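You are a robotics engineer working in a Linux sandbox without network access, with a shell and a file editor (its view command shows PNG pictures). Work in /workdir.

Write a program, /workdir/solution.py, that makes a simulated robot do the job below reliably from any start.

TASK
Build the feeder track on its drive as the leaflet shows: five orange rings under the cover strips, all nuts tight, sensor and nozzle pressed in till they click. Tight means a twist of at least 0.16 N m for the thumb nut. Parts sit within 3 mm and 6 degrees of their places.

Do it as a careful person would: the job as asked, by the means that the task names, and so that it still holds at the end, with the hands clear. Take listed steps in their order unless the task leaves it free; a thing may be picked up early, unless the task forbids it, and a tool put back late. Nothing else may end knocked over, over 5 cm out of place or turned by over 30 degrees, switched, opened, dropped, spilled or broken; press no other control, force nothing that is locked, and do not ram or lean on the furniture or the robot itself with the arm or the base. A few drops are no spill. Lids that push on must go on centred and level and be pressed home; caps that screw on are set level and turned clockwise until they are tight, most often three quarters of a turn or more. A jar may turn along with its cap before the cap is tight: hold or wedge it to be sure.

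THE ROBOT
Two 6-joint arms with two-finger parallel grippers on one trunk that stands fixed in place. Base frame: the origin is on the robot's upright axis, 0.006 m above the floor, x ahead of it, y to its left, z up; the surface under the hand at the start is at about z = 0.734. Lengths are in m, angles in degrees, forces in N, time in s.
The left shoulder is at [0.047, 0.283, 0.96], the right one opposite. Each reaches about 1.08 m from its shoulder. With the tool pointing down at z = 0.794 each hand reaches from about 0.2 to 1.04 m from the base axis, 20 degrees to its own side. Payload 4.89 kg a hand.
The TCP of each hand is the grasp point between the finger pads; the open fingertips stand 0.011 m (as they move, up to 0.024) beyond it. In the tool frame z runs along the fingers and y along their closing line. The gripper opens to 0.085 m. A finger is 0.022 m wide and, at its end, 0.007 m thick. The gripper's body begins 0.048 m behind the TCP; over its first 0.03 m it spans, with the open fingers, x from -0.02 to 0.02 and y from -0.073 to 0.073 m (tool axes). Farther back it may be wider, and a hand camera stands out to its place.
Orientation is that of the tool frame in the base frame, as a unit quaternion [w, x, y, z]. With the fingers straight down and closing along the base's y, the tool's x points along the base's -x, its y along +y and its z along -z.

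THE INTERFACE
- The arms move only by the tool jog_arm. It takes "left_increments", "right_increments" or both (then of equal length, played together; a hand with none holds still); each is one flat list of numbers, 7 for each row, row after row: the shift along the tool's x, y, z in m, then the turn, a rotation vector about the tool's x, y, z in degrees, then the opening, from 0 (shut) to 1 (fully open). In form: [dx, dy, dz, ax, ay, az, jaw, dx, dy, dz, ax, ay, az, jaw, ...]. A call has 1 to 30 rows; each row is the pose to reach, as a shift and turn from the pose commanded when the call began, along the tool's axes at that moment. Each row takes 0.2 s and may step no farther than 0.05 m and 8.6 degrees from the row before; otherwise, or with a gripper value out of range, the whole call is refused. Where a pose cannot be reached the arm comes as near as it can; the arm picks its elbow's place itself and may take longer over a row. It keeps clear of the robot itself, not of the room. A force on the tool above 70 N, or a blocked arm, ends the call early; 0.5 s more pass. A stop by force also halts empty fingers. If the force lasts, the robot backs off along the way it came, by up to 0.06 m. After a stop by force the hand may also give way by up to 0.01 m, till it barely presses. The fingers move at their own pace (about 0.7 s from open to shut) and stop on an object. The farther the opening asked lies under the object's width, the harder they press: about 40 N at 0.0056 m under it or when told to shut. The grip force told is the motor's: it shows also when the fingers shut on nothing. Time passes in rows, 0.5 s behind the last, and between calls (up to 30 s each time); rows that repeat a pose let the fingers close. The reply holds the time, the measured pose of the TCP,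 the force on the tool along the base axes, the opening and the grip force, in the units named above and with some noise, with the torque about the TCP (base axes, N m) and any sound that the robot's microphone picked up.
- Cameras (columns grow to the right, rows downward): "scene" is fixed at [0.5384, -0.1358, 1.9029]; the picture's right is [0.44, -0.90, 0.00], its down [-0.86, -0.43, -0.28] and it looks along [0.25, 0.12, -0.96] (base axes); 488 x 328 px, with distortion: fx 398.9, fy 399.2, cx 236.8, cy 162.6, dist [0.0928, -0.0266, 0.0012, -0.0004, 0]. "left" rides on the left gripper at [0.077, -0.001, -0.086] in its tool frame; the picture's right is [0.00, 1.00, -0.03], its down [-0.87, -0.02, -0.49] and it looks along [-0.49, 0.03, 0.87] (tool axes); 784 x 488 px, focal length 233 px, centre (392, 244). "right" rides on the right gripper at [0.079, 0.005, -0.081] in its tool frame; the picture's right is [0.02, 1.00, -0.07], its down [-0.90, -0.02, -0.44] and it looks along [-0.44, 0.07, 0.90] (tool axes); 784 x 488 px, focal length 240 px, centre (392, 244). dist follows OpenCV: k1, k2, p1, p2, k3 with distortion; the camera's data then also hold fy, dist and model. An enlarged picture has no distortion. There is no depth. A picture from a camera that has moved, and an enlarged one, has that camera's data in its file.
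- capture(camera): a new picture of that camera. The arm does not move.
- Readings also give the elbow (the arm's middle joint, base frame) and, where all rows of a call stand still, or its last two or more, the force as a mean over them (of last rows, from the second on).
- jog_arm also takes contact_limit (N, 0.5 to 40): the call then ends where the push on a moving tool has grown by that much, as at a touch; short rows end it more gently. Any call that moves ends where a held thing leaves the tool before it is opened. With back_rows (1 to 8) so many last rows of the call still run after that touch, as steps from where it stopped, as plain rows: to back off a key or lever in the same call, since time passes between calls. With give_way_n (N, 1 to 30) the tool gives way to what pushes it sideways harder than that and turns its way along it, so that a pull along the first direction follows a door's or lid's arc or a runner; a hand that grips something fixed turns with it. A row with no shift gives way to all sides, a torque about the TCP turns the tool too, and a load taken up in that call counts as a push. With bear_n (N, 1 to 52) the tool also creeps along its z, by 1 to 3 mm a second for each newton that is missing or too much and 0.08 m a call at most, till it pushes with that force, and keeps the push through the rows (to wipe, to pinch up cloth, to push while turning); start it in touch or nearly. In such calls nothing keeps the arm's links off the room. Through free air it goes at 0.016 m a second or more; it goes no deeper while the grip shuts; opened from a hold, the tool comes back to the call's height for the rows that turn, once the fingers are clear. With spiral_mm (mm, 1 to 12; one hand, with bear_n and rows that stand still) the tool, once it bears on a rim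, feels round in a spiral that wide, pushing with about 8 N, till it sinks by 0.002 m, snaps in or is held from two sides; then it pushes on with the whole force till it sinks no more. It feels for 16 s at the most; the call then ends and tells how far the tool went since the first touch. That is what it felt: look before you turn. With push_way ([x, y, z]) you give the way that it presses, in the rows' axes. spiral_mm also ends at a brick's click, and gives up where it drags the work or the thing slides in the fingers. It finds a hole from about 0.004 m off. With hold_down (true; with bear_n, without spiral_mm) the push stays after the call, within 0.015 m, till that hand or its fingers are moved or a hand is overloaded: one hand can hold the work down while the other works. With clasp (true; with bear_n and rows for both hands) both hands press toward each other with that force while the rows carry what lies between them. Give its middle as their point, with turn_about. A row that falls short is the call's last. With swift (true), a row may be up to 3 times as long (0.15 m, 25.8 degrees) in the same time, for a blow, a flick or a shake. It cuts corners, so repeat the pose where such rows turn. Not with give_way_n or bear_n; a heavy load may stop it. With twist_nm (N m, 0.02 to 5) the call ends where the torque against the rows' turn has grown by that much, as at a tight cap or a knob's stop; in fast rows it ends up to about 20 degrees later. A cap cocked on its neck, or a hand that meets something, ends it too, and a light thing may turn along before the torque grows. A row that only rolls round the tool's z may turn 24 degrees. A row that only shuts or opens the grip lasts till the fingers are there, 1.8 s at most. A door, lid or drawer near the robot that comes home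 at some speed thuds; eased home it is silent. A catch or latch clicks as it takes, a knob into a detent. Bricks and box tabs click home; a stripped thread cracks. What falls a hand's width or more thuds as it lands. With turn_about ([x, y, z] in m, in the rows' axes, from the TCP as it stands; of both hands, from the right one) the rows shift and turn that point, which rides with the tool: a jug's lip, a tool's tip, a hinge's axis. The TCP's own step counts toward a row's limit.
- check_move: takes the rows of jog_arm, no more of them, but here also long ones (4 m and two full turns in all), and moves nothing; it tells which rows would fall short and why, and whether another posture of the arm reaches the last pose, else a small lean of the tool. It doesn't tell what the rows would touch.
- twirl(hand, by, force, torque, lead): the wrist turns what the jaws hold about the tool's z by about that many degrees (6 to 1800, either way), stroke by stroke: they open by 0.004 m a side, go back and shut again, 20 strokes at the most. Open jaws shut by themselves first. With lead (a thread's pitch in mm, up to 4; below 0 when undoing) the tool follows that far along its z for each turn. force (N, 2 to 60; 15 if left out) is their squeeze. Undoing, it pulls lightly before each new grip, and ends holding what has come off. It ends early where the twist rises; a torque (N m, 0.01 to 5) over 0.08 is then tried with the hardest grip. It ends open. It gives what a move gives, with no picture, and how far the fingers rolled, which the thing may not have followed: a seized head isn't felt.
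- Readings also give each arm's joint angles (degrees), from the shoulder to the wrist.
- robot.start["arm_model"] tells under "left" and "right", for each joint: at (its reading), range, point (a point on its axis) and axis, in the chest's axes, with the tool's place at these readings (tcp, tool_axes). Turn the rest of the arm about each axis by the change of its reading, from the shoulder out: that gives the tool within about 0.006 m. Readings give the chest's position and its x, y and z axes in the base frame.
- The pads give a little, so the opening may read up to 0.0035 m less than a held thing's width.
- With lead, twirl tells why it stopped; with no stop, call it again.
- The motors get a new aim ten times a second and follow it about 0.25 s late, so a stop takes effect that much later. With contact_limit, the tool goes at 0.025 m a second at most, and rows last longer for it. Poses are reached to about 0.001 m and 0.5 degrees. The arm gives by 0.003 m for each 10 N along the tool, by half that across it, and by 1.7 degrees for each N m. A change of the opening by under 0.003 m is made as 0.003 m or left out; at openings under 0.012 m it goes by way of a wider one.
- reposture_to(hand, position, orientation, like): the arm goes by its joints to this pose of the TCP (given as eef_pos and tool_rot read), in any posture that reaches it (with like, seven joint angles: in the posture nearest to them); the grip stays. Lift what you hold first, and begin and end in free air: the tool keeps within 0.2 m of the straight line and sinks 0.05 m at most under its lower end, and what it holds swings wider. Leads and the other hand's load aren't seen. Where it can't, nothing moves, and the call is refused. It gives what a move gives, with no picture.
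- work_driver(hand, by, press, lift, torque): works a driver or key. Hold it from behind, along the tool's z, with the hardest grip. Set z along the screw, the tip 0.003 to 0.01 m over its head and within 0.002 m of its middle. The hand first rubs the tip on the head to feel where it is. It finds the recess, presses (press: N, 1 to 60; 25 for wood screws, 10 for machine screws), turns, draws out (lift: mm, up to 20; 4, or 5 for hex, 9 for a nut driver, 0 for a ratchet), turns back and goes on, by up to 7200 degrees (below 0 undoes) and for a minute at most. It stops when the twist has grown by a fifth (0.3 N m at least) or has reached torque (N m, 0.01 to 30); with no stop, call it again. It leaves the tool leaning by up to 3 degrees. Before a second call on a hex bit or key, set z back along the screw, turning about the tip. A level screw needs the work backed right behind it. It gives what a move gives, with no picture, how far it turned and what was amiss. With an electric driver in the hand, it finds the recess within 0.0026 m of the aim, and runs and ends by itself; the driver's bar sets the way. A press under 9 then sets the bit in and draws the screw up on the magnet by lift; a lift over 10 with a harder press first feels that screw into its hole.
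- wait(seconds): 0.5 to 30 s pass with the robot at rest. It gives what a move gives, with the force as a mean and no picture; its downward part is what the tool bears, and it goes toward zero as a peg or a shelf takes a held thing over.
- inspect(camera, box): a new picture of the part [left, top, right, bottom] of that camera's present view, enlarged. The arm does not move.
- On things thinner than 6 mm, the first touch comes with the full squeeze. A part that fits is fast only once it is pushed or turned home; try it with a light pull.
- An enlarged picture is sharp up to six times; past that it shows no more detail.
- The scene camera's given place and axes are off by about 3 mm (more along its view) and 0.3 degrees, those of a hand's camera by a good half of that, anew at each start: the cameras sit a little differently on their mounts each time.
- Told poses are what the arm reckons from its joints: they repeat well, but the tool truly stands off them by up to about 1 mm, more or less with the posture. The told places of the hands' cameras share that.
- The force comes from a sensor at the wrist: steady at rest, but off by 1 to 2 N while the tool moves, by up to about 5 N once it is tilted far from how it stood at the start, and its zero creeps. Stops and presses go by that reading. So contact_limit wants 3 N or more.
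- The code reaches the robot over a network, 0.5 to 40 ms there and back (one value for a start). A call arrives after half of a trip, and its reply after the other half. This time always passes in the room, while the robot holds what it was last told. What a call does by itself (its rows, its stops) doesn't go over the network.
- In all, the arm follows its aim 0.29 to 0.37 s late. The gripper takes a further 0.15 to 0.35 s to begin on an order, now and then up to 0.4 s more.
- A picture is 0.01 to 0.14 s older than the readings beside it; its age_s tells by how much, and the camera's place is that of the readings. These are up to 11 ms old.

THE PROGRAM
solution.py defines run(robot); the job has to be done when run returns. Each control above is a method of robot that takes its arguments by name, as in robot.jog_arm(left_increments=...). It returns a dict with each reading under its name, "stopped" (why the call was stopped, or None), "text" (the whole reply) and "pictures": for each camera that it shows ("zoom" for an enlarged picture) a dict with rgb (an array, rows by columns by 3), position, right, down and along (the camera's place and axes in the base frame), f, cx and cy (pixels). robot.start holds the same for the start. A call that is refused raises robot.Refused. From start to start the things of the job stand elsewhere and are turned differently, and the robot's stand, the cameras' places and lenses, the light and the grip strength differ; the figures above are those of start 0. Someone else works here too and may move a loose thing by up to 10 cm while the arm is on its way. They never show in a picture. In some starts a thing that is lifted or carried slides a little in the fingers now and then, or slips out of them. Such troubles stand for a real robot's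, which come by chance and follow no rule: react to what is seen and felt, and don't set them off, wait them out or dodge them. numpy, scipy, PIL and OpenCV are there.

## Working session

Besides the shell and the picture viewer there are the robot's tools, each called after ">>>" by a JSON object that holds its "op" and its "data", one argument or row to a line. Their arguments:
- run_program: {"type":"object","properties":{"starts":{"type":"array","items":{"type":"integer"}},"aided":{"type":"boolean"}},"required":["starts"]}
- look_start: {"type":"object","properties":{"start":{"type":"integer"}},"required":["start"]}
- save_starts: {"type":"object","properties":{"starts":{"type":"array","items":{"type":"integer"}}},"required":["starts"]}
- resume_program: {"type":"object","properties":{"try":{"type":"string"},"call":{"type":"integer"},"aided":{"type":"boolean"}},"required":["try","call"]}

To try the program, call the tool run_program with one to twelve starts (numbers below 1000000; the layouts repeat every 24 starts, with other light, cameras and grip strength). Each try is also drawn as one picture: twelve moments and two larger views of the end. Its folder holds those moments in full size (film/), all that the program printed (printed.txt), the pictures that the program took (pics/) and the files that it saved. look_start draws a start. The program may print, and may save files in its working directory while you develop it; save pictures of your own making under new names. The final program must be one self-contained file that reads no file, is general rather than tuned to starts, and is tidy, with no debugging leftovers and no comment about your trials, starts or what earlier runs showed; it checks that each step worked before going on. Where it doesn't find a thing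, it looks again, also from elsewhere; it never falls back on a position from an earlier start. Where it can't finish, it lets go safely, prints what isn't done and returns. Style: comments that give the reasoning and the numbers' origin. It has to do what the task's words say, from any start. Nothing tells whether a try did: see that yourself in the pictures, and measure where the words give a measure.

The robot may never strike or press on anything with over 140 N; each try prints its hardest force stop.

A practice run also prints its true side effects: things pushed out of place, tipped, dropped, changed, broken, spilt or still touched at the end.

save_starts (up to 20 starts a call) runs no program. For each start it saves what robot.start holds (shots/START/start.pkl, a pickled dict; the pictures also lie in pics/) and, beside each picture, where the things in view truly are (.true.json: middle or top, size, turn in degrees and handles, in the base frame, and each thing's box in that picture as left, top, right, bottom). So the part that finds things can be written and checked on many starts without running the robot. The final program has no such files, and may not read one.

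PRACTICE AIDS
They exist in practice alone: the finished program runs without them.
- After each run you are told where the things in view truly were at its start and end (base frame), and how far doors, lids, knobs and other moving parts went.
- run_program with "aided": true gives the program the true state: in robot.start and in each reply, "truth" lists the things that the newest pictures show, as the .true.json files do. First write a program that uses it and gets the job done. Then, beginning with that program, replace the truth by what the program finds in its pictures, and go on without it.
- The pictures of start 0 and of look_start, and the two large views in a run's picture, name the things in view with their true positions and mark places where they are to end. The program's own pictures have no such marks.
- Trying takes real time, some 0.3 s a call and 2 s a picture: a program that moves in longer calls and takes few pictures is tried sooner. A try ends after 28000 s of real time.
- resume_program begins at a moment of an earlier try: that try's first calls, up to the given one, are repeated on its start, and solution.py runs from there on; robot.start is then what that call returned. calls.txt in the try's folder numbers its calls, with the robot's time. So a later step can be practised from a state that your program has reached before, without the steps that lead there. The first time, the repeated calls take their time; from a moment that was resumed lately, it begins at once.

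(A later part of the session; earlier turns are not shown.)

```bash
cd /workdir && cat src/30_vision.py src/35_relief.py
```

```text
# ----------------------------------------------------------------------------------------------
# The gripper's shape, and pictures
# ----------------------------------------------------------------------------------------------

FULL_OPENING = 0.085


def fingertip(opening):
    """How far the tips stand beyond the TCP: they swing on a 57 mm link, 11 mm out when open."""
    return 0.011 + np.sqrt(0.0571 ** 2 - (opening / 2 - 0.0054) ** 2) - 0.0434


def gripper_pieces(opening):
    """Convex pieces of the hand as (half width along x, outline in y and z of the tool)."""
    y, z = opening / 2, fingertip(opening)
    finger = [
        (0.011, [(y, z), (y, z - 0.038), (y + 0.0075, z - 0.038), (y + 0.0075, z)]),
        (0.008, [(y + 0.007, z - 0.004), (y + 0.007, z - 0.040), (y + 0.015, z - 0.040),
                 (y + 0.015, z - 0.013), (y + 0.012, z - 0.004)]),
        (0.0195, [(y + 0.002, z - 0.043), (0.006, -0.076), (0.020, -0.083), (y + 0.015, z - 0.053),
                  (y + 0.013, z - 0.045), (y + 0.007, z - 0.042)]),
        (0.014, [(y + 0.008, z - 0.044), (0.030, -0.090), (y + 0.031, z - 0.100),
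                 (y + 0.031, z - 0.054), (y + 0.026, z - 0.051)])]
    mirrored = [(half, [(-a, b) for a, b in outline[::-1]]) for half, outline in finger]
    palm = [(0.018, [(-0.020, -0.048), (-0.040, -0.075), (0.040, -0.075), (0.020, -0.048)]),
            (0.035, [(-0.020, -0.061), (-0.043, -0.150), (0.043, -0.150), (0.020, -0.061)])]
    return finger + mirrored + palm


class View:
    """A picture with its camera's pose and, for a hand camera, the tool's pose and the hand."""

    def __init__(self, picture, camera, tool=None, hand=None):
        self.rgb = np.ascontiguousarray(picture["rgb"][..., :3], np.uint8)
        self.f, self.centre = picture["f"], np.array([picture["cx"], picture["cy"]]) - 0.5
        self.size = np.array(self.rgb.shape[1::-1])
        self.camera, self.tool, self.hand = camera, tool, hand
        # The root evens out contrast between the dark and the bright parts of a picture.
        self.tone = cv2.GaussianBlur(np.sqrt(self.rgb.astype(np.float32) + 10) * 22, (0, 0), 0.8)
        self.hidden = np.zeros(self.rgb.shape[:2], np.uint8)
        if tool is not None:
            for half, outline in gripper_pieces(hand.opening):
                corners = [(x, y, max(z, -0.085)) for x in (-half, half) for y, z in outline]
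                self.paint(self.hidden, apply(tool, corners))
            self.hidden = self.grown(self.hidden, 1.2 * MM * self.f / 0.11 + 1)

    @property
    def eye(self):
        return self.camera[:3, 3]

    def shade(self, colour, where=...):
        """How well the pixels suit a colour (0..1), with the grey table as the white point."""
        balanced = np.float32(cv2.GaussianBlur(self.rgb, (0, 0), 1)[where]) / np.float32(self.hand.grey)
        if not balanced.size:
            return np.zeros(0)
        hsv = cv2.cvtColor(balanced.reshape(1, -1, 3), cv2.COLOR_RGB2HSV).reshape(balanced.shape)
        hue, saturation, value = hsv[..., 0] - 360 * (hsv[..., 0] > 300), hsv[..., 1], hsv[..., 2]

        def band(values, *corners):
            return np.interp(values, corners, [0, 1, 1, 0][:len(corners)]).astype(np.float32)

        return {"red": lambda: band(hue, -30, -18, 9, 16) * band(saturation, 0.25, 0.45),
                "orange": lambda: band(hue, 8, 16, 32, 40) * band(saturation, 0.35, 0.75),
                "wood": lambda: band(hue, 10, 18, 40, 50) * band(saturation, 0.12, 0.28),
                "brass": lambda: (band(hue, 29, 38, 60, 72) * band(saturation + (hue - 38) / 50, 0.3, 0.6)
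                                  * band(saturation, 0.1, 0.22)),
                "green": lambda: band(hue, 120, 140, 175, 190) * band(saturation, 0.12, 0.28),
                "blue": lambda: band(hue, 190, 205, 235, 250) * band(saturation, 0.25, 0.45),
                "grey": lambda: 1 - band(saturation, 0.15, 0.3),
                "pale": lambda: (1 - band(saturation, 0.2, 0.35)) * band(value, 1.1, 1.35),
                "dark": lambda: (1 - band(saturation, 0.25, 0.45)) * (1 - band(value, 0.45, 0.85))}[colour]()

    def from_tool(self):
        """The same view with the tool's frame for a base frame."""
        view = copy.copy(self)
        view.camera = inverse(self.tool) @ self.camera
        return view

    @staticmethod
    def grown(mask, pixels):
        size = 2 * int(round(pixels)) + 1
        return cv2.dilate(mask, cv2.getStructuringElement(cv2.MORPH_ELLIPSE, (size, size)))

    def project(self, points):
        local = (points - self.eye) @ self.camera[:3, :3]
        return self.f * local[..., :2] / np.maximum(local[..., 2:], 0.005) + self.centre

    def rays(self, pixels):
        flat = (np.asarray(pixels, float) - self.centre) / self.f
        return unit(flat @ self.camera[:3, :2].T + self.camera[:3, 2])

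    def at_height(self, pixels, z):
        rays = self.rays(pixels)
        return self.eye + rays * (z - self.eye[2]) / np.minimum(rays[..., 2:], -1e-3)

    def pixel_size(self, point):
        return max((point - self.eye) @ self.camera[:3, 2], 0.01) / self.f

    def paint(self, mask, corners):
        hull = cv2.convexHull(np.round(8 * self.project(corners)).astype(np.int32))
        cv2.fillConvexPoly(mask, hull, 1, shift=3)

    def silhouette(self, outlines):
        mask = np.zeros_like(self.hidden)
        for corners in outlines:
            self.paint(mask, corners)
        return mask

    def shows(self, pixels, border=3):
        inside = ((pixels >= border) & (pixels <= self.size - 1 - border)).all(-1)
        at = np.clip(np.round(pixels).astype(int), 0, self.size - 1)
        return inside & (self.hidden[at[..., 1], at[..., 0]] == 0)

    @staticmethod
    def read(image, pixels):
        pixels = pixels.astype(np.float32)
        return cv2.remap(image, pixels[..., 0], pixels[..., 1], cv2.INTER_LINEAR,
                         borderMode=cv2.BORDER_REPLICATE)

    def step_finder(self, corners):
        """For quick searches in a box: a function that tells the clarity of the colour steps
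        within about a millimetre of edge points."""
        shrink, pixels = int(np.ceil(0.6 * MM / self.pixel_size(corners.mean(0)))), self.project(corners)
        low = np.clip(pixels.min(0) - 15, 0, self.size - 30).astype(int)
        high = np.clip(pixels.max(0) + 15, low + 30, self.size).astype(int)
        tone = cv2.blur(self.tone[low[1]:high[1], low[0]:high[0]], (shrink, shrink))
        steps = colour_steps(tone[::shrink, ::shrink])
        maps = np.array([cv2.blur(cv2.dilate(steps_toward(steps, degrees), None), (3, 3))
                         for degrees in range(0, 180, 15)])

        def clarity(points, normals):
            ways = np.round(np.degrees(np.arctan2(normals[:, 1], normals[:, 0])) / 15).astype(int) % 12
            at = ((np.clip(self.project(points) + shrink / 2, low, high - 1) - low) / shrink).astype(int)
            return maps[ways, at[..., 1], at[..., 0]]

        return clarity

    def contrast(self, pixels, normals, reach):
        """Strength of the colour step across each edge point, for offsets -reach .. reach."""
        steps = np.arange(-reach - 1, reach + 2)
        line = pixels[:, None] + steps[None, :, None] * normals[:, None]
        aside = 1.5 * normals[:, None, ::-1] * [1, -1]
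        left, middle, right = (self.read(self.tone, line + k * aside) for k in (-1, 0, 1))
        mean = (left + middle + right) / 3
        across = np.linalg.norm(mean[:, 2:] - mean[:, :-2], axis=-1) / 2
        along = np.linalg.norm(right - left, axis=-1)[:, 1:-1] / 3
        return np.maximum(across - along, 0) * self.shows(line[:, 1:-1], 1)


# ----------------------------------------------------------------------------------------------
# Fitting a shape's edges to pictures
# ----------------------------------------------------------------------------------------------

FAINT_EDGE = 2.5    # grey levels a pixel: just above the grain
CLEAR_EDGE = 8.0


def edges_in(view, shape, T, blockers=()):
    """Edge points of a posed shape that a view shows: base frame, pixels and pixel normals."""
    points, directions = shape.edges(apply(np.linalg.inv(T), view.eye))
    points, directions = apply(T, points), directions @ T[:3, :3].T
    pixels = view.project(points)
    along = view.project(points + 1e-5 * directions) - pixels
    seen = view.shows(pixels)
    seen &= np.abs((unit(points - view.eye) * directions).sum(1)) < 0.97
    for other in blockers:
        back = inverse(other.T)
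        for solid in other.shape.solids:
            seen &= ~solid.hides(apply(back, points), apply(back, view.eye), -0.3 * MM)
    return points[seen], pixels[seen], unit(along[seen, ::-1] * [1, -1])


def nearest_steps(view, pixels, normals, reach):
    """For each edge point the offset to the likeliest colour step, and how clear that is (0..1)."""
    n = int(np.ceil(reach)) + 1
    strength = view.contrast(pixels, normals, n)
    before, here, after = strength[:, :-2], strength[:, 1:-1], strength[:, 2:]
    offsets = np.arange(-n + 1, n)
    peaks = (here >= before) & (here > after) & (here > FAINT_EDGE) & (before > 0) & (after > 0)
    merit = peaks * np.sqrt(here) * np.exp(-(offsets / reach) ** 2)
    rows, best = np.arange(len(pixels)), merit.argmax(1)
    a, b, c = before[rows, best], here[rows, best], after[rows, best]
    offset = offsets[best] + 0.5 * (a - c) / np.minimum(a - 2 * b + c, -1e-6) * peaks[rows, best]
    return offset, peaks[rows, best] * np.minimum(b / CLEAR_EDGE, 1)


def settle_edges(edges_of, views, x, sigmas, reaches):
    """Gauss-Newton on the distances between model edges and colour steps, searching ever nearer.

    edges_of(view, x) gives pixels, normals and the pixels' change along the normals with x.
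    x starts from and is held to its given value by sigmas."""
    start, prior = x.copy(), 1 / np.square(sigmas)
    for reach in reaches:
        matrix, right = np.diag(prior), prior * (start - x)
        for view in views:
            pixels, normals, slopes, pixel = edges_of(view, x)
            if len(pixels) < 3:
                continue
            span = max(reach * MM / pixel, 1.5)
            offsets, weights = nearest_steps(view, pixels, normals, span)
            # Neighbouring points share their errors, so each counts as good to 0.4 mm only.
            weights = weights / (1 + (2 * offsets / span) ** 2) ** 2 / (1 + (0.4 * MM / pixel) ** 2)
            matrix += slopes.T @ (slopes * weights[:, None])
            right += slopes.T @ (offsets * weights)
        x = x + np.linalg.solve(matrix, right)
    return x


def pad_edges():
    """Edges of the open pads (22 x 37.5 mm: 1.5 mm of rubber on 5 mm of metal), tool frame."""
    points, directions = [], []
    y, z = 42.65, 11.0
    lines = [((11, y + 1.5, z - 35), (11, y + 1.5, z - 6)),
             ((11, y + 6.5, z - 35), (11, y + 6.5, z - 12)),
             ((11, y + 2, z - 37.5), (11, y + 6, z - 37.5)),
             ((-6, y, z), (6, y, z)),
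             ((-11, y, z - 35), (-11, y, z - 6))]
    for (a, b), side in itertools.product(lines, (-1, 1)):
        line = np.linspace(a, b, 20) * [MM, side * MM, MM]
        points.append(line)
        directions.append(np.tile(unit(line[-1] - line[0]), (20, 1)))
    return np.vstack(points), np.vstack(directions)


def true_mount(pictures, told):
    """A hand camera is told up to 4 mm off; its own fingers in the pictures show where it sits."""
    points, directions = pad_edges()

    def mount(x):
        return told @ shift(x[:3] * MM) @ rotation_by(x[3:])

    def edges_of(view, x):
        def seen(x, points):
            view.camera = mount(x)
            return view.project(points)
        pixels = seen(x, points)
        normals = unit((seen(x, points + 1e-5 * directions) - pixels)[:, ::-1] * [1, -1])
        slopes = [((seen(x + d, points) - pixels) * normals).sum(1) / 1e-3 for d in 1e-3 * np.eye(6)]
        return pixels, normals, np.transpose(slopes), 0.11 / view.f

    # The pads' edges lie close together, so a coarse search over the camera's place comes first.
    views = [View(picture, told) for picture in pictures]
    trials = np.mgrid[-6:6.1:0.5, -6:7.1:0.5, -11:11.1:1].reshape(3, -1).T
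    local = apply(inverse(told), points) - trials[:, None] * MM
    merit = 0
    for view in views:
        normals = edges_of(view, np.zeros(6))[1]
        pixels = view.f * local[..., :2] / local[..., 2:] + view.centre
        soft = cv2.GaussianBlur(view.tone.mean(-1), (0, 0), 2.5)
        slope = sum(view.read(slopes, pixels) * n for slopes, n in zip(np.gradient(soft)[::-1], normals.T))
        merit = merit + np.minimum(np.abs(slope), 4).sum(1)
    x = settle_edges(edges_of, views, np.r_[trials[np.argmax(merit)], 0, 0, 0],
                     [2, 2, 3, 0.15, 0.15, 0.15], (1, 0.8, 0.6, 0.4, 0.3, 0.3))
    return mount(x)


def fit(shape, T, views, reaches, sigmas=(10, 10, 10, 10, 10, 10), frame=np.eye(3), blockers=(),
        size_sigma=1e-4):
    """Refines a pose. sigmas: how far it may be off, in mm and degrees along the frame's axes.

    With size_sigma (percent) the size is fitted too; the pose's axes then have that length."""
    middle = apply(T, shape.middle)

    def posed(x):
        change = rotation_by(frame @ x[3:6]) @ pose(np.eye(3) * (1 + x[6] / 100))
        return shift(frame @ x[:3] * MM) @ about(middle, change) @ T

    def edges_of(view, x):
        points, pixels, normals = edges_in(view, shape, posed(x), blockers)
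        axes = view.camera[:3, :3]
        outward = (normals * (pixels - view.centre)).sum(1, keepdims=True) / view.f
        pull = (normals @ axes[:, :2].T - outward * axes[:, 2]) * view.f
        pull /= (points - view.eye) @ axes[:, 2:]
        lever = points - middle - frame @ x[:3] * MM
        slopes = np.c_[pull @ frame * MM, np.radians(np.cross(lever, pull) @ frame),
                       (lever * pull).sum(1) / 100]
        return pixels, normals, slopes, view.pixel_size(middle)

    return posed(settle_edges(edges_of, views, np.zeros(7), [*sigmas, size_sigma], reaches))


def edge_score(shape, T, views, tolerance, blockers=()):
    """The share of a posed shape's edges that have a colour step within the tolerance (mm)."""
    found, count = 0.0, 0
    for view in views:
        _, pixels, normals = edges_in(view, shape, T, blockers)
        if len(pixels):
            span = max(tolerance * MM / view.pixel_size(T[:3, 3]), 1.3)
            n = int(np.ceil(span))
            clear = np.clip((view.contrast(pixels, normals, n) - 0.6 * FAINT_EDGE) / CLEAR_EDGE, 0, 1)
            found += (clear * np.exp(-0.5 * (np.arange(-n, n + 1) / span) ** 2)).max(1).sum()
            count += len(pixels)
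    return found / (count + 15)


# ----------------------------------------------------------------------------------------------
# What stands in the way
# ----------------------------------------------------------------------------------------------

class Thing:
    def __init__(self, kind, scale, T):
        self.kind, self.scale, self.T = kind, scale, T
        self.shape = kit_shape(kind, scale)
        self.troubles = 0           # how often it has balked
        self.is_fresh = False       # just found again, and not yet looked at closely
        self.is_fast = False        # tightened, or clicked in

    @property
    def middle(self):
        return apply(self.T, self.shape.middle)

    @property
    def corners(self):
        return apply(self.T, self.shape.corners)

    @property
    def outlines(self):
        return [apply(self.T, solid.corners) for solid in self.shape.solids]

    def at(self, T):
        return Thing(self.kind, self.scale, T)


class Relief:
    """The height of the table and the things on it, each grown sideways by a margin."""

    CORNER, CELLS = np.array([0.2, -1.0]), np.array([1200, 2000])      # one cell a millimetre

    def __init__(self, table, things, margin):
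        self.heights = np.full(self.CELLS[::-1], table, np.float32)
        solids = [corners for thing in things for corners in thing.outlines]
        for corners in sorted(solids, key=lambda c: c[:, 2].max()):
            hull = cv2.convexHull(np.round(8 * (corners[:, :2] - self.CORNER) / MM).astype(np.int32))
            top = float(corners[:, 2].max())
            cv2.fillConvexPoly(self.heights, hull, top, shift=3)
            cv2.polylines(self.heights, [hull], True, top, max(round(2 * margin / MM), 1), shift=3)

    def under(self, points):
        cells = np.clip(np.round((points[..., :2] - self.CORNER) / MM).astype(int), 0, self.CELLS - 1)
        return self.heights[cells[..., 1], cells[..., 0]]

    def headroom(self, points):
        return float((points[:, 2] - self.under(points)).min())
```

```bash
cd /workdir && cat src/40_arm.py
```

```text
# ----------------------------------------------------------------------------------------------
# The arms
# ----------------------------------------------------------------------------------------------

# Link sizes, from robot.start["arm_model"] turned back to zero readings. The left arm is the
# mirror image of the right one.
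ARM_BASE = np.array([0.06, -0.42, 0.96])
UPPER_ARM, FOREARM, WRIST_ASIDE, WRIST_AHEAD, HAND_LENGTH = 0.425, 0.392, 0.134, 0.100, 0.242
LONGEST_STRETCH = 0.812     # upper arm and forearm with 13 degrees left in the elbow
MIRROR = np.diag([1.0, -1, 1, 1])
POINTING_DOWN = pose(np.diag([-1.0, 1, -1]))
GIVE = 0.4 * MM             # how far arm and pads yield to a newton along the tool
FINGER_GAP = 3.5 * MM       # between each open pad and a part


def open_for(width):
    return max(width + 2 * FINGER_GAP, 0.0125)     # narrower openings go by way of a wider one


class Posture:
    """The elbow-up posture of an arm for a tool pose, or for an array of them."""

    def __init__(self, side, T):
        self.flip = MIRROR if side == "left" else np.eye(4)
        x, y, z, place = np.moveaxis((self.flip @ T @ self.flip)[..., :3, :], -1, 0)
        self.wrist = place - HAND_LENGTH * z - ARM_BASE
        radius = np.maximum(np.linalg.norm(self.wrist[..., :2], axis=-1), WRIST_ASIDE + 0.01)
        base = np.arctan2(self.wrist[..., 1], self.wrist[..., 0]) - np.arcsin(WRIST_ASIDE / radius)
        self.ahead = np.stack([np.cos(base), np.sin(base), 0 * base], -1)
        aside = self.ahead[..., [1, 0, 2]] * [-1, 1, 1]
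        self.bend = np.degrees(np.arccos(np.clip(dot(z, aside), -1, 1)))
        self.roll = self.flip[1, 1] * np.degrees(np.arctan2(dot(x, aside), dot(y, aside)))
        nod = np.arctan2(-dot(z, self.ahead), -z[..., 2])
        self.out = dot(self.wrist, self.ahead) - WRIST_AHEAD * np.cos(nod)
        self.up = self.wrist[..., 2] + WRIST_AHEAD * np.sin(nod)
        self.stretch = np.hypot(self.out, self.up)
        self.outward = self.ahead @ self.flip[:3, :3]

    def feasible(self, spare=0.0):
        return ((0.3 < self.stretch) & (self.stretch < LONGEST_STRETCH - spare)
                & (abs(self.bend - 90) < 62) & (abs(self.roll) < 171))

    def joints(self):
        """The wrist's two ends, the forearm's end and the elbow."""
        opening = np.arccos(min((UPPER_ARM ** 2 + self.stretch ** 2 - FOREARM ** 2)
                                / (2 * UPPER_ARM * self.stretch), 1))
        lean = np.arctan2(self.out, self.up) - opening
        in_plane = [(dot(self.wrist, self.ahead), self.wrist[2]), (self.out, self.up),
                    (UPPER_ARM * np.sin(lean), UPPER_ARM * np.cos(lean))]
        return apply(self.flip, ARM_BASE + [self.wrist, *(a * self.ahead + b * Z for a, b in in_plane)])


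def camera_pose(picture):
    u, _, vt = np.linalg.svd(np.transpose([picture[k] for k in ("right", "down", "along")]))
    return pose(u @ vt, picture["position"])


def attitude(direction, yaw):
    """The tool pointing down and turned by yaw, then swung to point along the direction."""
    return swing(-Z, direction) @ turn(Z, yaw) @ POINTING_DOWN


def yaw_of(T):
    return heading((swing(T[:3, 2], -Z) @ T @ POINTING_DOWN)[:3, 0])


def leaning(way, degrees):
    """Straight down, leant toward a level direction."""
    return np.sin(np.radians(degrees)) * way - np.cos(np.radians(degrees)) * Z


@functools.lru_cache(None)
def hand_skin(opening_mm):
    """Points on the fingers and on the rest of the hand with its camera, in the tool's frame."""
    def skin(half, outline, spacing, x=0.0):
        ring = np.vstack([np.linspace(a, b, int(np.hypot(*np.subtract(a, b)) / spacing) + 1, False)
                          for a, b in zip(outline, outline[1:] + outline[:1])])
        return np.array([(x + dx, y, z) for y, z in ring
                         for dx in np.linspace(-half, half, int(2 * half / spacing) + 2)])

    pieces = gripper_pieces(opening_mm * MM)
    fingers = [skin(half, outline, 4 * MM) for half, outline in pieces if half < 0.012]
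    rest = [skin(half, outline, 12 * MM) for half, outline in pieces if half >= 0.012]
    camera = [(-0.028, -0.068), (-0.028, -0.13), (0.028, -0.13), (0.028, -0.068)]
    return np.vstack(fingers), np.vstack(rest + [skin(0.034, camera, 12 * MM, 0.082)])


def arm_skin(side, T):
    """Points on the underside of the wrist and the forearm, whose housings are 60 mm in radius."""
    joints = [apply(T, [0, 0, -0.19]), *Posture(side, T).joints()]
    spine = np.vstack([np.linspace(a, b, 6) for a, b in zip(joints, joints[1:])])
    ball = unit(np.array([(x, y, z) for x in (-1, 0, 1) for y in (-1, 0, 1) for z in (-1.5, -0.3)]))
    return (spine[:, None] + 0.06 * ball).reshape(-1, 3)


def paced(waypoints, stride):
    """Rows along a path, at most a stride and 8 degrees apart, with a soft start and end."""
    lengths = [max(d / stride, a / 8, 1e-6) for d, a in map(apart, waypoints, waypoints[1:])]
    marks = np.r_[0, np.cumsum(lengths)]
    count = np.arange(1, int(marks[-1]) + 4)
    speeds = np.minimum(np.minimum(count, count[::-1]) / 2.5, 1)
    places = np.interp(np.cumsum(speeds) / speeds.sum() * marks[-1], marks, np.arange(len(marks)))
    legs = np.minimum(places.astype(int), len(lengths) - 1)
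    return [between(waypoints[k], waypoints[k + 1], at - k) for k, at in zip(legs, places)]


class Trouble(Exception):
    """A step did not work out."""


class Hand:
    """One arm with its gripper and camera. pose is what it reads, aim what it was last told."""

    def __init__(self, robot, side):
        self.robot, self.side = robot, side
        self.sounds = []
        self.note(robot.start)
        self.aim, self.jaw = self.pose, FULL_OPENING
        self.lens = robot.start["pictures"][side]
        self.mount = self.told_mount = inverse(self.pose) @ camera_pose(self.lens)
        self.grey = None        # how this camera shows the table
        self.load = None        # the thing in the fingers, posed in the tool's frame
        self.origin = None      # where that thing lay
        self.dropped = None     # the thing that left the fingers, where it did

    def note(self, reply):
        w, x, y, z = reply[self.side + "_tool_rot"]
        self.pose = pose(Rotation.from_quat([x, y, z, w]).as_matrix(), reply[self.side + "_eef_pos"])
        self.opening = reply[self.side + "_grip_width"]
        self.force = np.array(reply[self.side + "_contact_force"])
        self.moment = np.array(reply[self.side + "_moment"])
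        self.reply = reply
        if reply.get("heard"):
            self.sounds.append(str(reply["heard"]))
            log("HEARD", reply["heard"])  #DEV

    @property
    def carried(self):
        """The load in the base frame."""
        return self.load and self.load.at(self.pose @ self.load.T)

    def play(self, rows, **options):
        """Runs poses as rows; tells whether they ran to their end."""
        for first in range(0, len(rows), 30):
            batch, held = rows[first:first + 30], self.opening
            numbers = [float(n) for step in inverse(self.aim) @ np.array(batch)
                       for n in (*step[:3, 3], *rotation_vector(step), self.jaw / FULL_OPENING)]
            self.note(self.robot.jog_arm(**{self.side + "_increments": numbers}, **options))
            # After a stop or a press, the robot counts on from about where it got to.
            self.aim = self.pose if self.reply["stopped"] or "bear_n" in options else batch[-1]
            if self.load and self.opening < 0.4 * held:
                self.dropped, self.load = self.carried, None
                log("DROP", self.reply["stopped"], self.dropped.middle)  #DEV
                raise Trouble("a part slipped out of the fingers")
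            if self.reply["stopped"]:
                return False
        return True

    def move(self, *waypoints, stride=0.04, **options):
        rows = paced([self.aim, *waypoints], stride)
        return self.play(rows + rows[-1:], **options)

    def take_bearings(self):
        """In free air the reading tells what the robot counts from, but for half a least step."""
        distance, degrees = apart(self.pose, self.aim)
        self.aim = between(self.aim, self.pose, 1 if distance > MM or degrees > 0.6 else 0.5)

    def home_in(self, T):
        """Reaches a pose as nearly as the arm can: it makes no step of less than a millimetre."""
        for _ in range(4):
            self.take_bearings()
            self.move(T, stride=0.01)
            distance, degrees = apart(self.pose, T)
            if distance < 0.7 * MM and degrees < 0.4:
                break

    def approach(self, T, limit=4):
        """Goes to a pose until it meets something for good; tells how far short of it."""
        for _ in range(4):
            before = self.pose
            if self.move(T, stride=0.004, contact_limit=limit) or apart(before, self.pose)[0] < MM:
                break
        return apart(self.pose, T)[0]

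    def set_down(self, height):
        """Lowers the tool until it is borne, giving way to what guides it; tells how far above the height."""
        free = self.force
        for _ in range(8):
            before = self.pose[2, 3]
            self.move(raised(self.aim, min(height - before, 0) - 2.5 * MM), stride=0.003, contact_limit=6)
            felt = self.force - free
            log("  down", (self.pose[2, 3] - height) / MM, felt, bool(self.reply["stopped"]))  #DEV
            if np.hypot(*felt[:2]) > 2:
                self.move(shift(GIVE * felt * [0.6, 0.6, 0.5]) @ self.aim)
            elif felt[2] > 3.5 or before - self.pose[2, 3] < 0.4 * MM or self.pose[2, 3] < height - 6 * MM:
                break
        return self.pose[2, 3] - height

    def grip(self, opening):
        self.jaw = float(np.clip(opening, 0, FULL_OPENING))
        self.play([self.aim] * 2)

    def let_go(self):
        """Opens a little and draws back; gives what it held."""
        part, self.load = self.carried, None
        if self.jaw < self.opening - MM:
            self.grip(open_for(self.opening))
        self.play([self.within_reach(backed(self.aim, mm * MM)) for mm in (5, 12, 22, 30, 34, 34)])
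        return part

    def enlarge(self, points):
        """An enlarged picture that holds the points (tool frame) as far as the camera sees them."""
        size = np.array(self.lens["rgb"].shape[1::-1])
        local = apply(inverse(self.told_mount), points)
        pixels = self.lens["f"] * local[:, :2] / np.maximum(local[:, 2:], 0.005)
        pixels = np.clip(pixels + [self.lens["cx"], self.lens["cy"]], 0, size)
        half = size * max((np.ptp(pixels, axis=0) / size).max(), 1 / 6) / 2     # sharp up to 6 times
        middle = np.clip((pixels.min(0) + pixels.max(0)) / 2, half, size - half)
        corners = [int(round(n)) for n in (*(middle - half), *(middle + half))]
        return self.robot.inspect(camera=self.side, box=corners)["pictures"]["zoom"]

    def finger_pictures(self):
        return [self.enlarge([(x, y * side, z) for x in (-0.017, 0.017) for y in (0.035, 0.057)
                              for z in (-0.032, 0.017)]) for side in (-1, 1)]

    def view(self, points, margin):
        """A picture of the points (base frame) with a margin round them."""
        around = margin * np.vstack([np.eye(3), -np.eye(3)])
        local = apply(inverse(self.pose), np.reshape(points, (-1, 1, 3)) + around).reshape(-1, 3)
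        picture = self.enlarge(local)
        tool = camera_pose(picture) @ inverse(self.told_mount)
        return View(picture, tool @ self.mount, tool, self)

    def reaches(self, T):
        return Posture(self.side, T).feasible()

    def outward(self, point):
        """The level direction in which the arm stretches toward a point."""
        return Posture(self.side, shift(point) @ POINTING_DOWN).outward

    def within_reach(self, T):
        """The pose, drawn toward the shoulder as far as need be."""
        for _ in range(3):
            posture = Posture(self.side, T)
            T = shift(-max(posture.stretch - LONGEST_STRETCH, 0) * posture.outward) @ T
        return T

    def skin(self, T):
        points = list(hand_skin(round(max(self.jaw, self.opening) / MM)))
        if self.load:
            points.append(apply(self.load.T, self.load.shape.skin))
        return np.vstack([apply(T, np.vstack(points)), arm_skin(self.side, T)])

    def sweep(self, A, B):
        """Poses from A to B, turning the way round that keeps the wrist inside its range."""
        rolled = Posture(self.side, B).roll - Posture(self.side, A).roll
        yaw = yaw_of(A)
        by = min(wrap(yaw_of(B) - yaw) + np.array([-360, 0, 360]), key=lambda by: abs(by + rolled))
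        count = int(max(apart(A, B)[0] / 0.015, abs(by) / 7, angle(A[:3, 2], B[:3, 2]) / 4)) + 2
        return [shift(A[:3, 3] + share * (B[:3, 3] - A[:3, 3]))
                @ attitude(unit(A[:3, 2] + share * (B[:3, 2] - A[:3, 2])), yaw + share * by)
                for share in np.linspace(0, 1, count)]
```

```bash
cd /workdir && cat src/50_survey.py
```

```text
# ----------------------------------------------------------------------------------------------
# Finding things. Pictures laid onto a level chart give likely places; there each way a thing can
# lie is tried against the pictures' edges, and the best is fitted.
# ----------------------------------------------------------------------------------------------

SCALES = (0.93, 0.965, 1.0, 1.035, 1.07)
RACK_SCALES = (0.86, 0.895, *SCALES, 1.105, 1.14)      # the racks vary by themselves as well
# Small parts from above, in mm: their radius, that of their hole, and the height of what shows.
PATCHES = {"ring": (16, 11, 5), "nut": (11, 0, 13), "air": (14, 0, 22), "stop": (14, 0, 22)}


def colour_steps(tones):
    """Colour steps as complex numbers: their clarity (0..1) and twice their direction."""
    doubled = np.square((cv2.Sobel(tones, -1, 1, 0) + 1j * cv2.Sobel(tones, -1, 0, 1)) / 8).sum(-1)
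    size = np.sqrt(np.abs(doubled))
    crest = np.maximum(size - 0.7 * cv2.GaussianBlur(size, (0, 0), 1.5) - 1, 0)     # no soft shadows
    return crest / (crest + CLEAR_EDGE / 2) * doubled / (np.abs(doubled) + 1e-6)


def steps_toward(steps, degrees):
    turned = steps * np.exp(-2j * np.radians(degrees))
    return np.float32(np.maximum(turned.real - 0.7 * np.abs(turned.imag), 0))


def strongest(places, count):
    """The best of (score, x, y, heading, ...) without their near twins."""
    kept = []
    for place in sorted(places, reverse=True):
        if len(kept) < count and all(np.hypot(place[1] - x, place[2] - y) > 0.012
                                     or abs(wrap(2 * (place[3] - a))) > 24 for _, x, y, a, *_ in kept):
            kept.append(place)
    return kept


class Chart:
    """A level grid over the work area, onto which pictures are laid."""

    def __init__(self, views, low=(0.35, -0.95), high=(1.30, 0.95), cell=2 * MM):
        self.views, self.low, self.cell, self.kept = views, np.array(low), cell, {}
        self.cells = np.stack(np.meshgrid(*map(np.arange, low, high, [cell] * 2)), -1)

    def points(self, z):
        return np.dstack([self.cells, np.full(self.cells.shape[:2], z)])

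    def mean(self, z, image_of, treat=lambda laid: laid):
        """The views' mean at height z; what lies straight under a camera counts most."""
        points = self.points(z)
        total, weights = np.zeros(points.shape[:2], np.complex64), np.full(points.shape[:2], 0.02)
        for view in self.views:
            rows, columns = np.nonzero(view.shows(view.project(points[::8, ::8])))
            if len(rows):
                part = tuple(slice(max(8 * at.min() - 8, 0), 8 * at.max() + 8) for at in (rows, columns))
                pixels, height = view.project(points[part]), view.eye[2] - z
                blurred = cv2.GaussianBlur(image_of(view), (0, 0), 0.4 * self.cell * view.f / height)
                weight = (height ** 2 / np.square(points[part] - view.eye).sum(-1)) ** 4
                weight *= cv2.erode(np.uint8(view.shows(pixels)), None)
                total[part] += weight * treat(view.read(blurred, pixels))
                weights[part] += weight
        return total / weights

    def edges(self, z):
        """Colour steps that truly lie at height z add up; others fade."""
        level = round(z / (2 * MM))
        if level not in self.kept:
            self.kept[level] = np.complex64(self.mean(z, lambda view: view.tone, colour_steps))
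        return self.kept[level]

    def shade(self, z, colour):
        return np.float32(self.mean(z, lambda view: view.shade(colour)).real)

    def patches(self, shade, allowed, radius, hole):
        """Places (score, x, y, heading) of round patches that stand out from their ground."""
        n = int(1.6 * radius / self.cell)
        y, x = np.mgrid[-n:n + 1, -n:n + 1] * self.cell
        r = np.hypot(x, y)
        patch = (r <= radius) & (r >= hole)
        # Against the likest half of its ground, so that the rim of a large area does not count.
        halves = [(r <= 1.6 * radius) & ~patch & (side > 0) for side in (x, -x, y, -y)]
        inside, *grounds = (cv2.filter2D(shade, -1, part / part.sum()) for part in [patch] + halves)
        score = inside - np.max(grounds, 0)
        peaks = allowed & (score > 0.07) & (score == cv2.dilate(score, np.ones((7, 7), np.uint8)))
        return [(s, x, y, 0) for s, (x, y) in zip(score[peaks], self.cells[peaks])]

    def scan(self, edges, shade, headings, rate):
        """Places (score, x, y, heading) where rate(edges along, edges across, shade) is highest."""
        places = []
        left, top, columns, rows = cv2.boundingRect(View.grown(np.uint8(shade > 0.4), 20))
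        edges, shade = (image[top:top + rows, left:left + columns] for image in (edges, shade))
        low = self.low + self.cell * np.array([left, top])
        for degrees in headings if rows else ():
            R = turn(Z, -degrees)[:2, :2]
            corners = np.array([[0, 0], [columns, 0], [0, rows], [columns, rows]]) @ R.T
            images = steps_toward(edges, degrees + 90), steps_toward(edges, degrees), shade
            score = rate(*(cv2.warpAffine(image, np.c_[R, -corners.min(0)], np.int32(np.ptp(corners, axis=0)))
                           for image in images))
            for _ in range(3):
                _, best, _, at = cv2.minMaxLoc(score)
                cv2.circle(score, at, 6, 0, -1)
                places.append((best, *(low + self.cell * (at + corners.min(0)) @ R), degrees))
        return places

    def rectangles(self, edges, shade, length, width, headings=range(0, 180, 2)):
        a, b = round(length / self.cell / 2), round(width / self.cell / 2)

        def rate(along, across, inside):
            sides = cv2.dilate(cv2.blur(along, (2 * a + 1, 1)), np.ones((2, 1), np.uint8)) + 0.02
            ends = cv2.dilate(cv2.blur(across, (1, 2 * b - 1)), np.ones((1, 3), np.uint8)) + 0.1
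            return (np.roll(sides, b, 0) * np.roll(sides, -b, 0) * np.roll(ends, a, 1)
                    * np.roll(ends, -a, 1) * cv2.blur(inside, (2 * a - 1, 2 * b - 1)) ** 2)

        return self.scan(edges, shade, headings, rate)

    def border(self, edges, shade, length, headings):
        """The pose of the best straight edge that has the shade on its left (+y) and not on its right."""
        n = round(length / self.cell)

        def rate(along, _, inside):
            band = cv2.blur(inside, (n, 15))
            return cv2.blur(along, (n, 1)) * np.roll(band, -8, 0) * (1.2 - np.roll(band, 8, 0))

        _, x, y, degrees = max(self.scan(edges, shade, headings, rate))
        return shift(x, y, 0) @ turn(Z, degrees)


def best_views(views, point, count):
    """The views that show a point most steeply."""
    showing = [view for view in views if view.shows(view.project(point), 15)]
    return sorted(showing, key=lambda view: angle(view.eye - point, Z))[:count]


def resized(thing, views, reaches, sigmas, size_sigma, others=()):
    """The thing with its pose and its size fitted."""
    T = fit(thing.shape, thing.T, views, reaches, sigmas, blockers=others, size_sigma=size_sigma)
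    grown = np.linalg.norm(T[:3, 0])
    return Thing(thing.kind, round(thing.scale * grown, 4), pose(T[:3, :3] / grown, T[:3, 3]))


def find_drive(views):
    """The drive and its edge score: by its base plate's outline first, then by all its edges."""
    # The views agree best at the height of the low things' edges, some 10 mm over the table.
    coarse, chart = Chart(views, cell=4 * MM), Chart(views)
    z = max(np.arange(0.69, 0.81, 0.005), key=lambda z: np.square(abs(coarse.edges(z))).sum())
    table = z - 0.010
    edges, grey = chart.edges(z - 0.003), chart.shade(z, "grey")
    tried = []
    for scale in SCALES:
        outlines = chart.rectangles(edges, grey, *kit_shape("drive", scale).size[:2], range(-134, -45, 2))
        for _, x, y, degrees in strongest(outlines, 3):
            drive = Thing("drive", scale, shift(x, y, table + DRIVE_HEIGHT * scale * MM) @ turn(Z, degrees))
            near = best_views(views, drive.middle, 6)
            drive = resized(drive, near, (5, 4, 3, 2, 1.5, 1), (5, 5, 8, 0.01, 0.01, 3), 3)
            tried.append((edge_score(drive.shape, drive.T, near, 1), drive))
    return max(tried, key=lambda pair: pair[0])


def likeness(thing, views, tolerance, others=()):
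    """How well a thing matches the pictures (0..1), by its edges and its colour."""
    def share(colour, points):
        shades = [view.shade(colour, view.silhouette(points) > view.hidden) for view in views]
        return sum(map(np.sum, shades)) / (sum(map(len, shades)) + 1)

    kind, outlines = KINDS[thing.kind], thing.outlines
    coloured = min(share(kind.colour, outlines) / kind.share, 1)
    if thing.kind == "nozzle":      # its blue cap tells it from a nut, and its top from its foot
        coloured = min(share("brass", outlines[:3]) / kind.share, 0.5 + 5 * share("blue", outlines[3:]), 1)
    return edge_score(thing.shape, thing.T, views, tolerance, others) * coloured


def resting(kind, scale, rotation, place):
    """A thing turned so, with its centroid over the place and its lowest point at that height."""
    shape = kit_shape(kind, scale)
    foot = [*apply(rotation, shape.centroid)[:2], apply(rotation, shape.corners)[:, 2].min()]
    return Thing(kind, scale, shift(np.subtract(place, foot)) @ rotation)


def ways_to_lie(kind, scale, place, headings):
    for axis, degrees in KINDS[kind].lies:
        alike = KINDS[kind].period if degrees % 180 == 0 else 360
        for yaw in sorted({h % alike if alike else 0 for h in headings}):
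            yield resting(kind, scale, turn(Z, yaw) @ turn(axis, degrees), place)


def ways_to_lean(thing):
    """The thing tilted every way about its middle, as where it has fallen against something."""
    if thing.shape.is_long:
        turns = [turn(Z, heading(thing.T[:3, 0]) + yaw) @ turn(Y, pitch) @ turn(X, roll)
                 for yaw in range(0, KINDS[thing.kind].period, 180)
                 for pitch in range(-30, 31, 5) for roll in range(-90, 270 if thing.kind == "strip" else 90, 20)]
    else:
        turns = [turn(Z, yaw) @ turn(X, tilt) @ turn(Z, spin) for tilt in range(0, 181, 15)
                 for yaw in np.linspace(0, 360, 1 + int(20 * np.sin(np.radians(tilt))), False)
                 for spin in range(0, KINDS[thing.kind].period or 1, 20)]
    return [thing.at(shift(thing.middle) @ R @ shift(-thing.shape.middle)) for R in turns]


def grid(x, y, z):
    """Offsets of up to so many mm along each axis, 1.5 mm apart (3 mm in height)."""
    steps = [step * np.arange(-(span // step), span // step + 1) for span, step in zip((x, y, z), (1.5, 1.5, 3))]
    return np.array(list(itertools.product(*steps))) * MM


def recognise(guesses, views, offsets, others=(), tolerance=1.0, tilt=2):
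    """Shifts each guess to where it suits the pictures, fits the best few; gives (likeness, thing)."""
    guesses = list(guesses)
    corners = np.vstack([guess.corners for guess in guesses])
    corners = np.array(list(itertools.product(*zip(corners.min(0) + offsets.min(0), corners.max(0) + offsets.max(0)))))
    finders, ranked = [view.step_finder(corners) for view in views], []
    for guess in guesses:
        found, count = np.zeros(len(offsets)), 5
        for view, clarity in zip(views, finders):
            points, _, normals = (a[::3] for a in edges_in(view, guess.shape, guess.T, others))
            found += clarity(points + offsets[:, None], normals).sum(1)
            count += len(points)
        ranked.append((found.max() / count + 0.01 * guess.T[2, 2], guess.at(shift(offsets[found.argmax()]) @ guess.T)))
    fitted, reaches = [], (3, 2, 1.5, 1, tolerance, tolerance)
    for _, guess in sorted(ranked, key=lambda pair: -pair[0])[:4]:
        if "rack" in guess.kind:
            guess = resized(guess, views, (5, 4) + reaches, (5, 5, 0.3, 0.01, 0.01, 3), 3, others)
        else:
            guess = guess.at(fit(guess.shape, guess.T, views, reaches, (5, 5, 3, tilt, tilt, 15), blockers=others))
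        fitted.append((likeness(guess, views, tolerance, others), guess))
    # From above some things look the same either way up; in doubt they count as upright.
    return max(fitted, key=lambda pair: pair[0] + 0.015 * pair[1].T[2, 2])


def overlap(a, b):
    """Whether two things would fill the same room."""
    def inside(a, b):
        core = a.shape.centroid + 0.6 * (a.shape.skin - a.shape.centroid)
        points = apply(inverse(b.T) @ a.T, core)
        slack = 3 * MM if a.shape.is_long == b.shape.is_long and a.kind != "ring" else 0
        return np.mean(np.min([solid.depth(points) for solid in b.shape.solids], 0) < slack)
    return max(inside(a, b), inside(b, a)) > 0.25


def likely_places(kind, scale, chart, floors, allowed):
    """Places (score, x, y, heading, floor, scale) where a thing of this kind may lie."""
    colour, count = KINDS[kind].colour, KINDS[kind].count
    if not kit_shape(kind, scale).is_long:
        radius, hole, z = np.multiply(PATCHES.get(kind, (9, 0, 8)), scale * MM)
        floor = np.mean(floors)
        patches = chart.patches(chart.shade(floor + z, colour), allowed, radius, hole)
        return strongest([(*place, floor, scale) for place in patches], 8 + 3 * count)
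    places = []
    for lie in KINDS[kind].lies:
        found = []
        for floor in floors:
            slab = resting(kind, scale, turn(*lie), (0, 0, floor)).outlines[0]
            edges, shade = chart.edges(slab[:, 2].max()), chart.shade(slab[:, 2].max(), colour) * allowed
            for size in RACK_SCALES if "rack" in kind else [scale]:
                length, width, _ = np.ptp(slab, axis=0) * size / scale
                found += [(*place, floor, size) for place in chart.rectangles(edges, shade, length, width)]
        places += strongest(found, (6 if lie is UPRIGHT else 1) + 2 * count)
    return places


def find_things(kind, count, scale, chart, floors, allowed, known, phantoms):
    """The best (likeness, thing) of a kind, so many at most, that keep clear of the known things
    and are none of the phantoms, which a closer look has shown to be false."""
    matches, chosen = [], []
    is_long = kit_shape(kind, scale).is_long
    offsets = grid(3, 3, 6) if is_long else grid(9, 9, 9) if kind in PATCHES else grid(18, 18, 9)
    for _, x, y, degrees, floor, size in likely_places(kind, scale, chart, floors, allowed):
        place = np.array([x, y, floor])
        near = best_views(chart.views, place, 3)
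        if not near:
            continue
        guesses = ways_to_lie(kind, size, place, [degrees, degrees + 180] if is_long else range(0, 360, 15))
        hiding = [t for t in known if ("drive" in t.kind or "rack" in kind or t.kind == "bed")
                  and np.linalg.norm(t.middle - place) < 0.18]
        score, thing = recognise(guesses, near, offsets, hiding)
        if all(t.kind != kind or np.linalg.norm(t.middle - thing.middle) > 5 * MM for t in phantoms):
            matches.append((score / KINDS[kind].likeness, thing))
        chosen = []
        for score, thing in sorted(matches, key=lambda pair: -pair[0]):
            others = [t for t in known if "rack" not in t.kind + kind] + [t for _, t in chosen]
            if len(chosen) < count and not any(overlap(thing, t) for t in others):
                chosen.append((score, thing))
        if len(chosen) == count and chosen[-1][0] > 0.92:
            break
    log("found", kind, [round(score, 2) for score, _ in chosen])  #DEV
    return chosen
```

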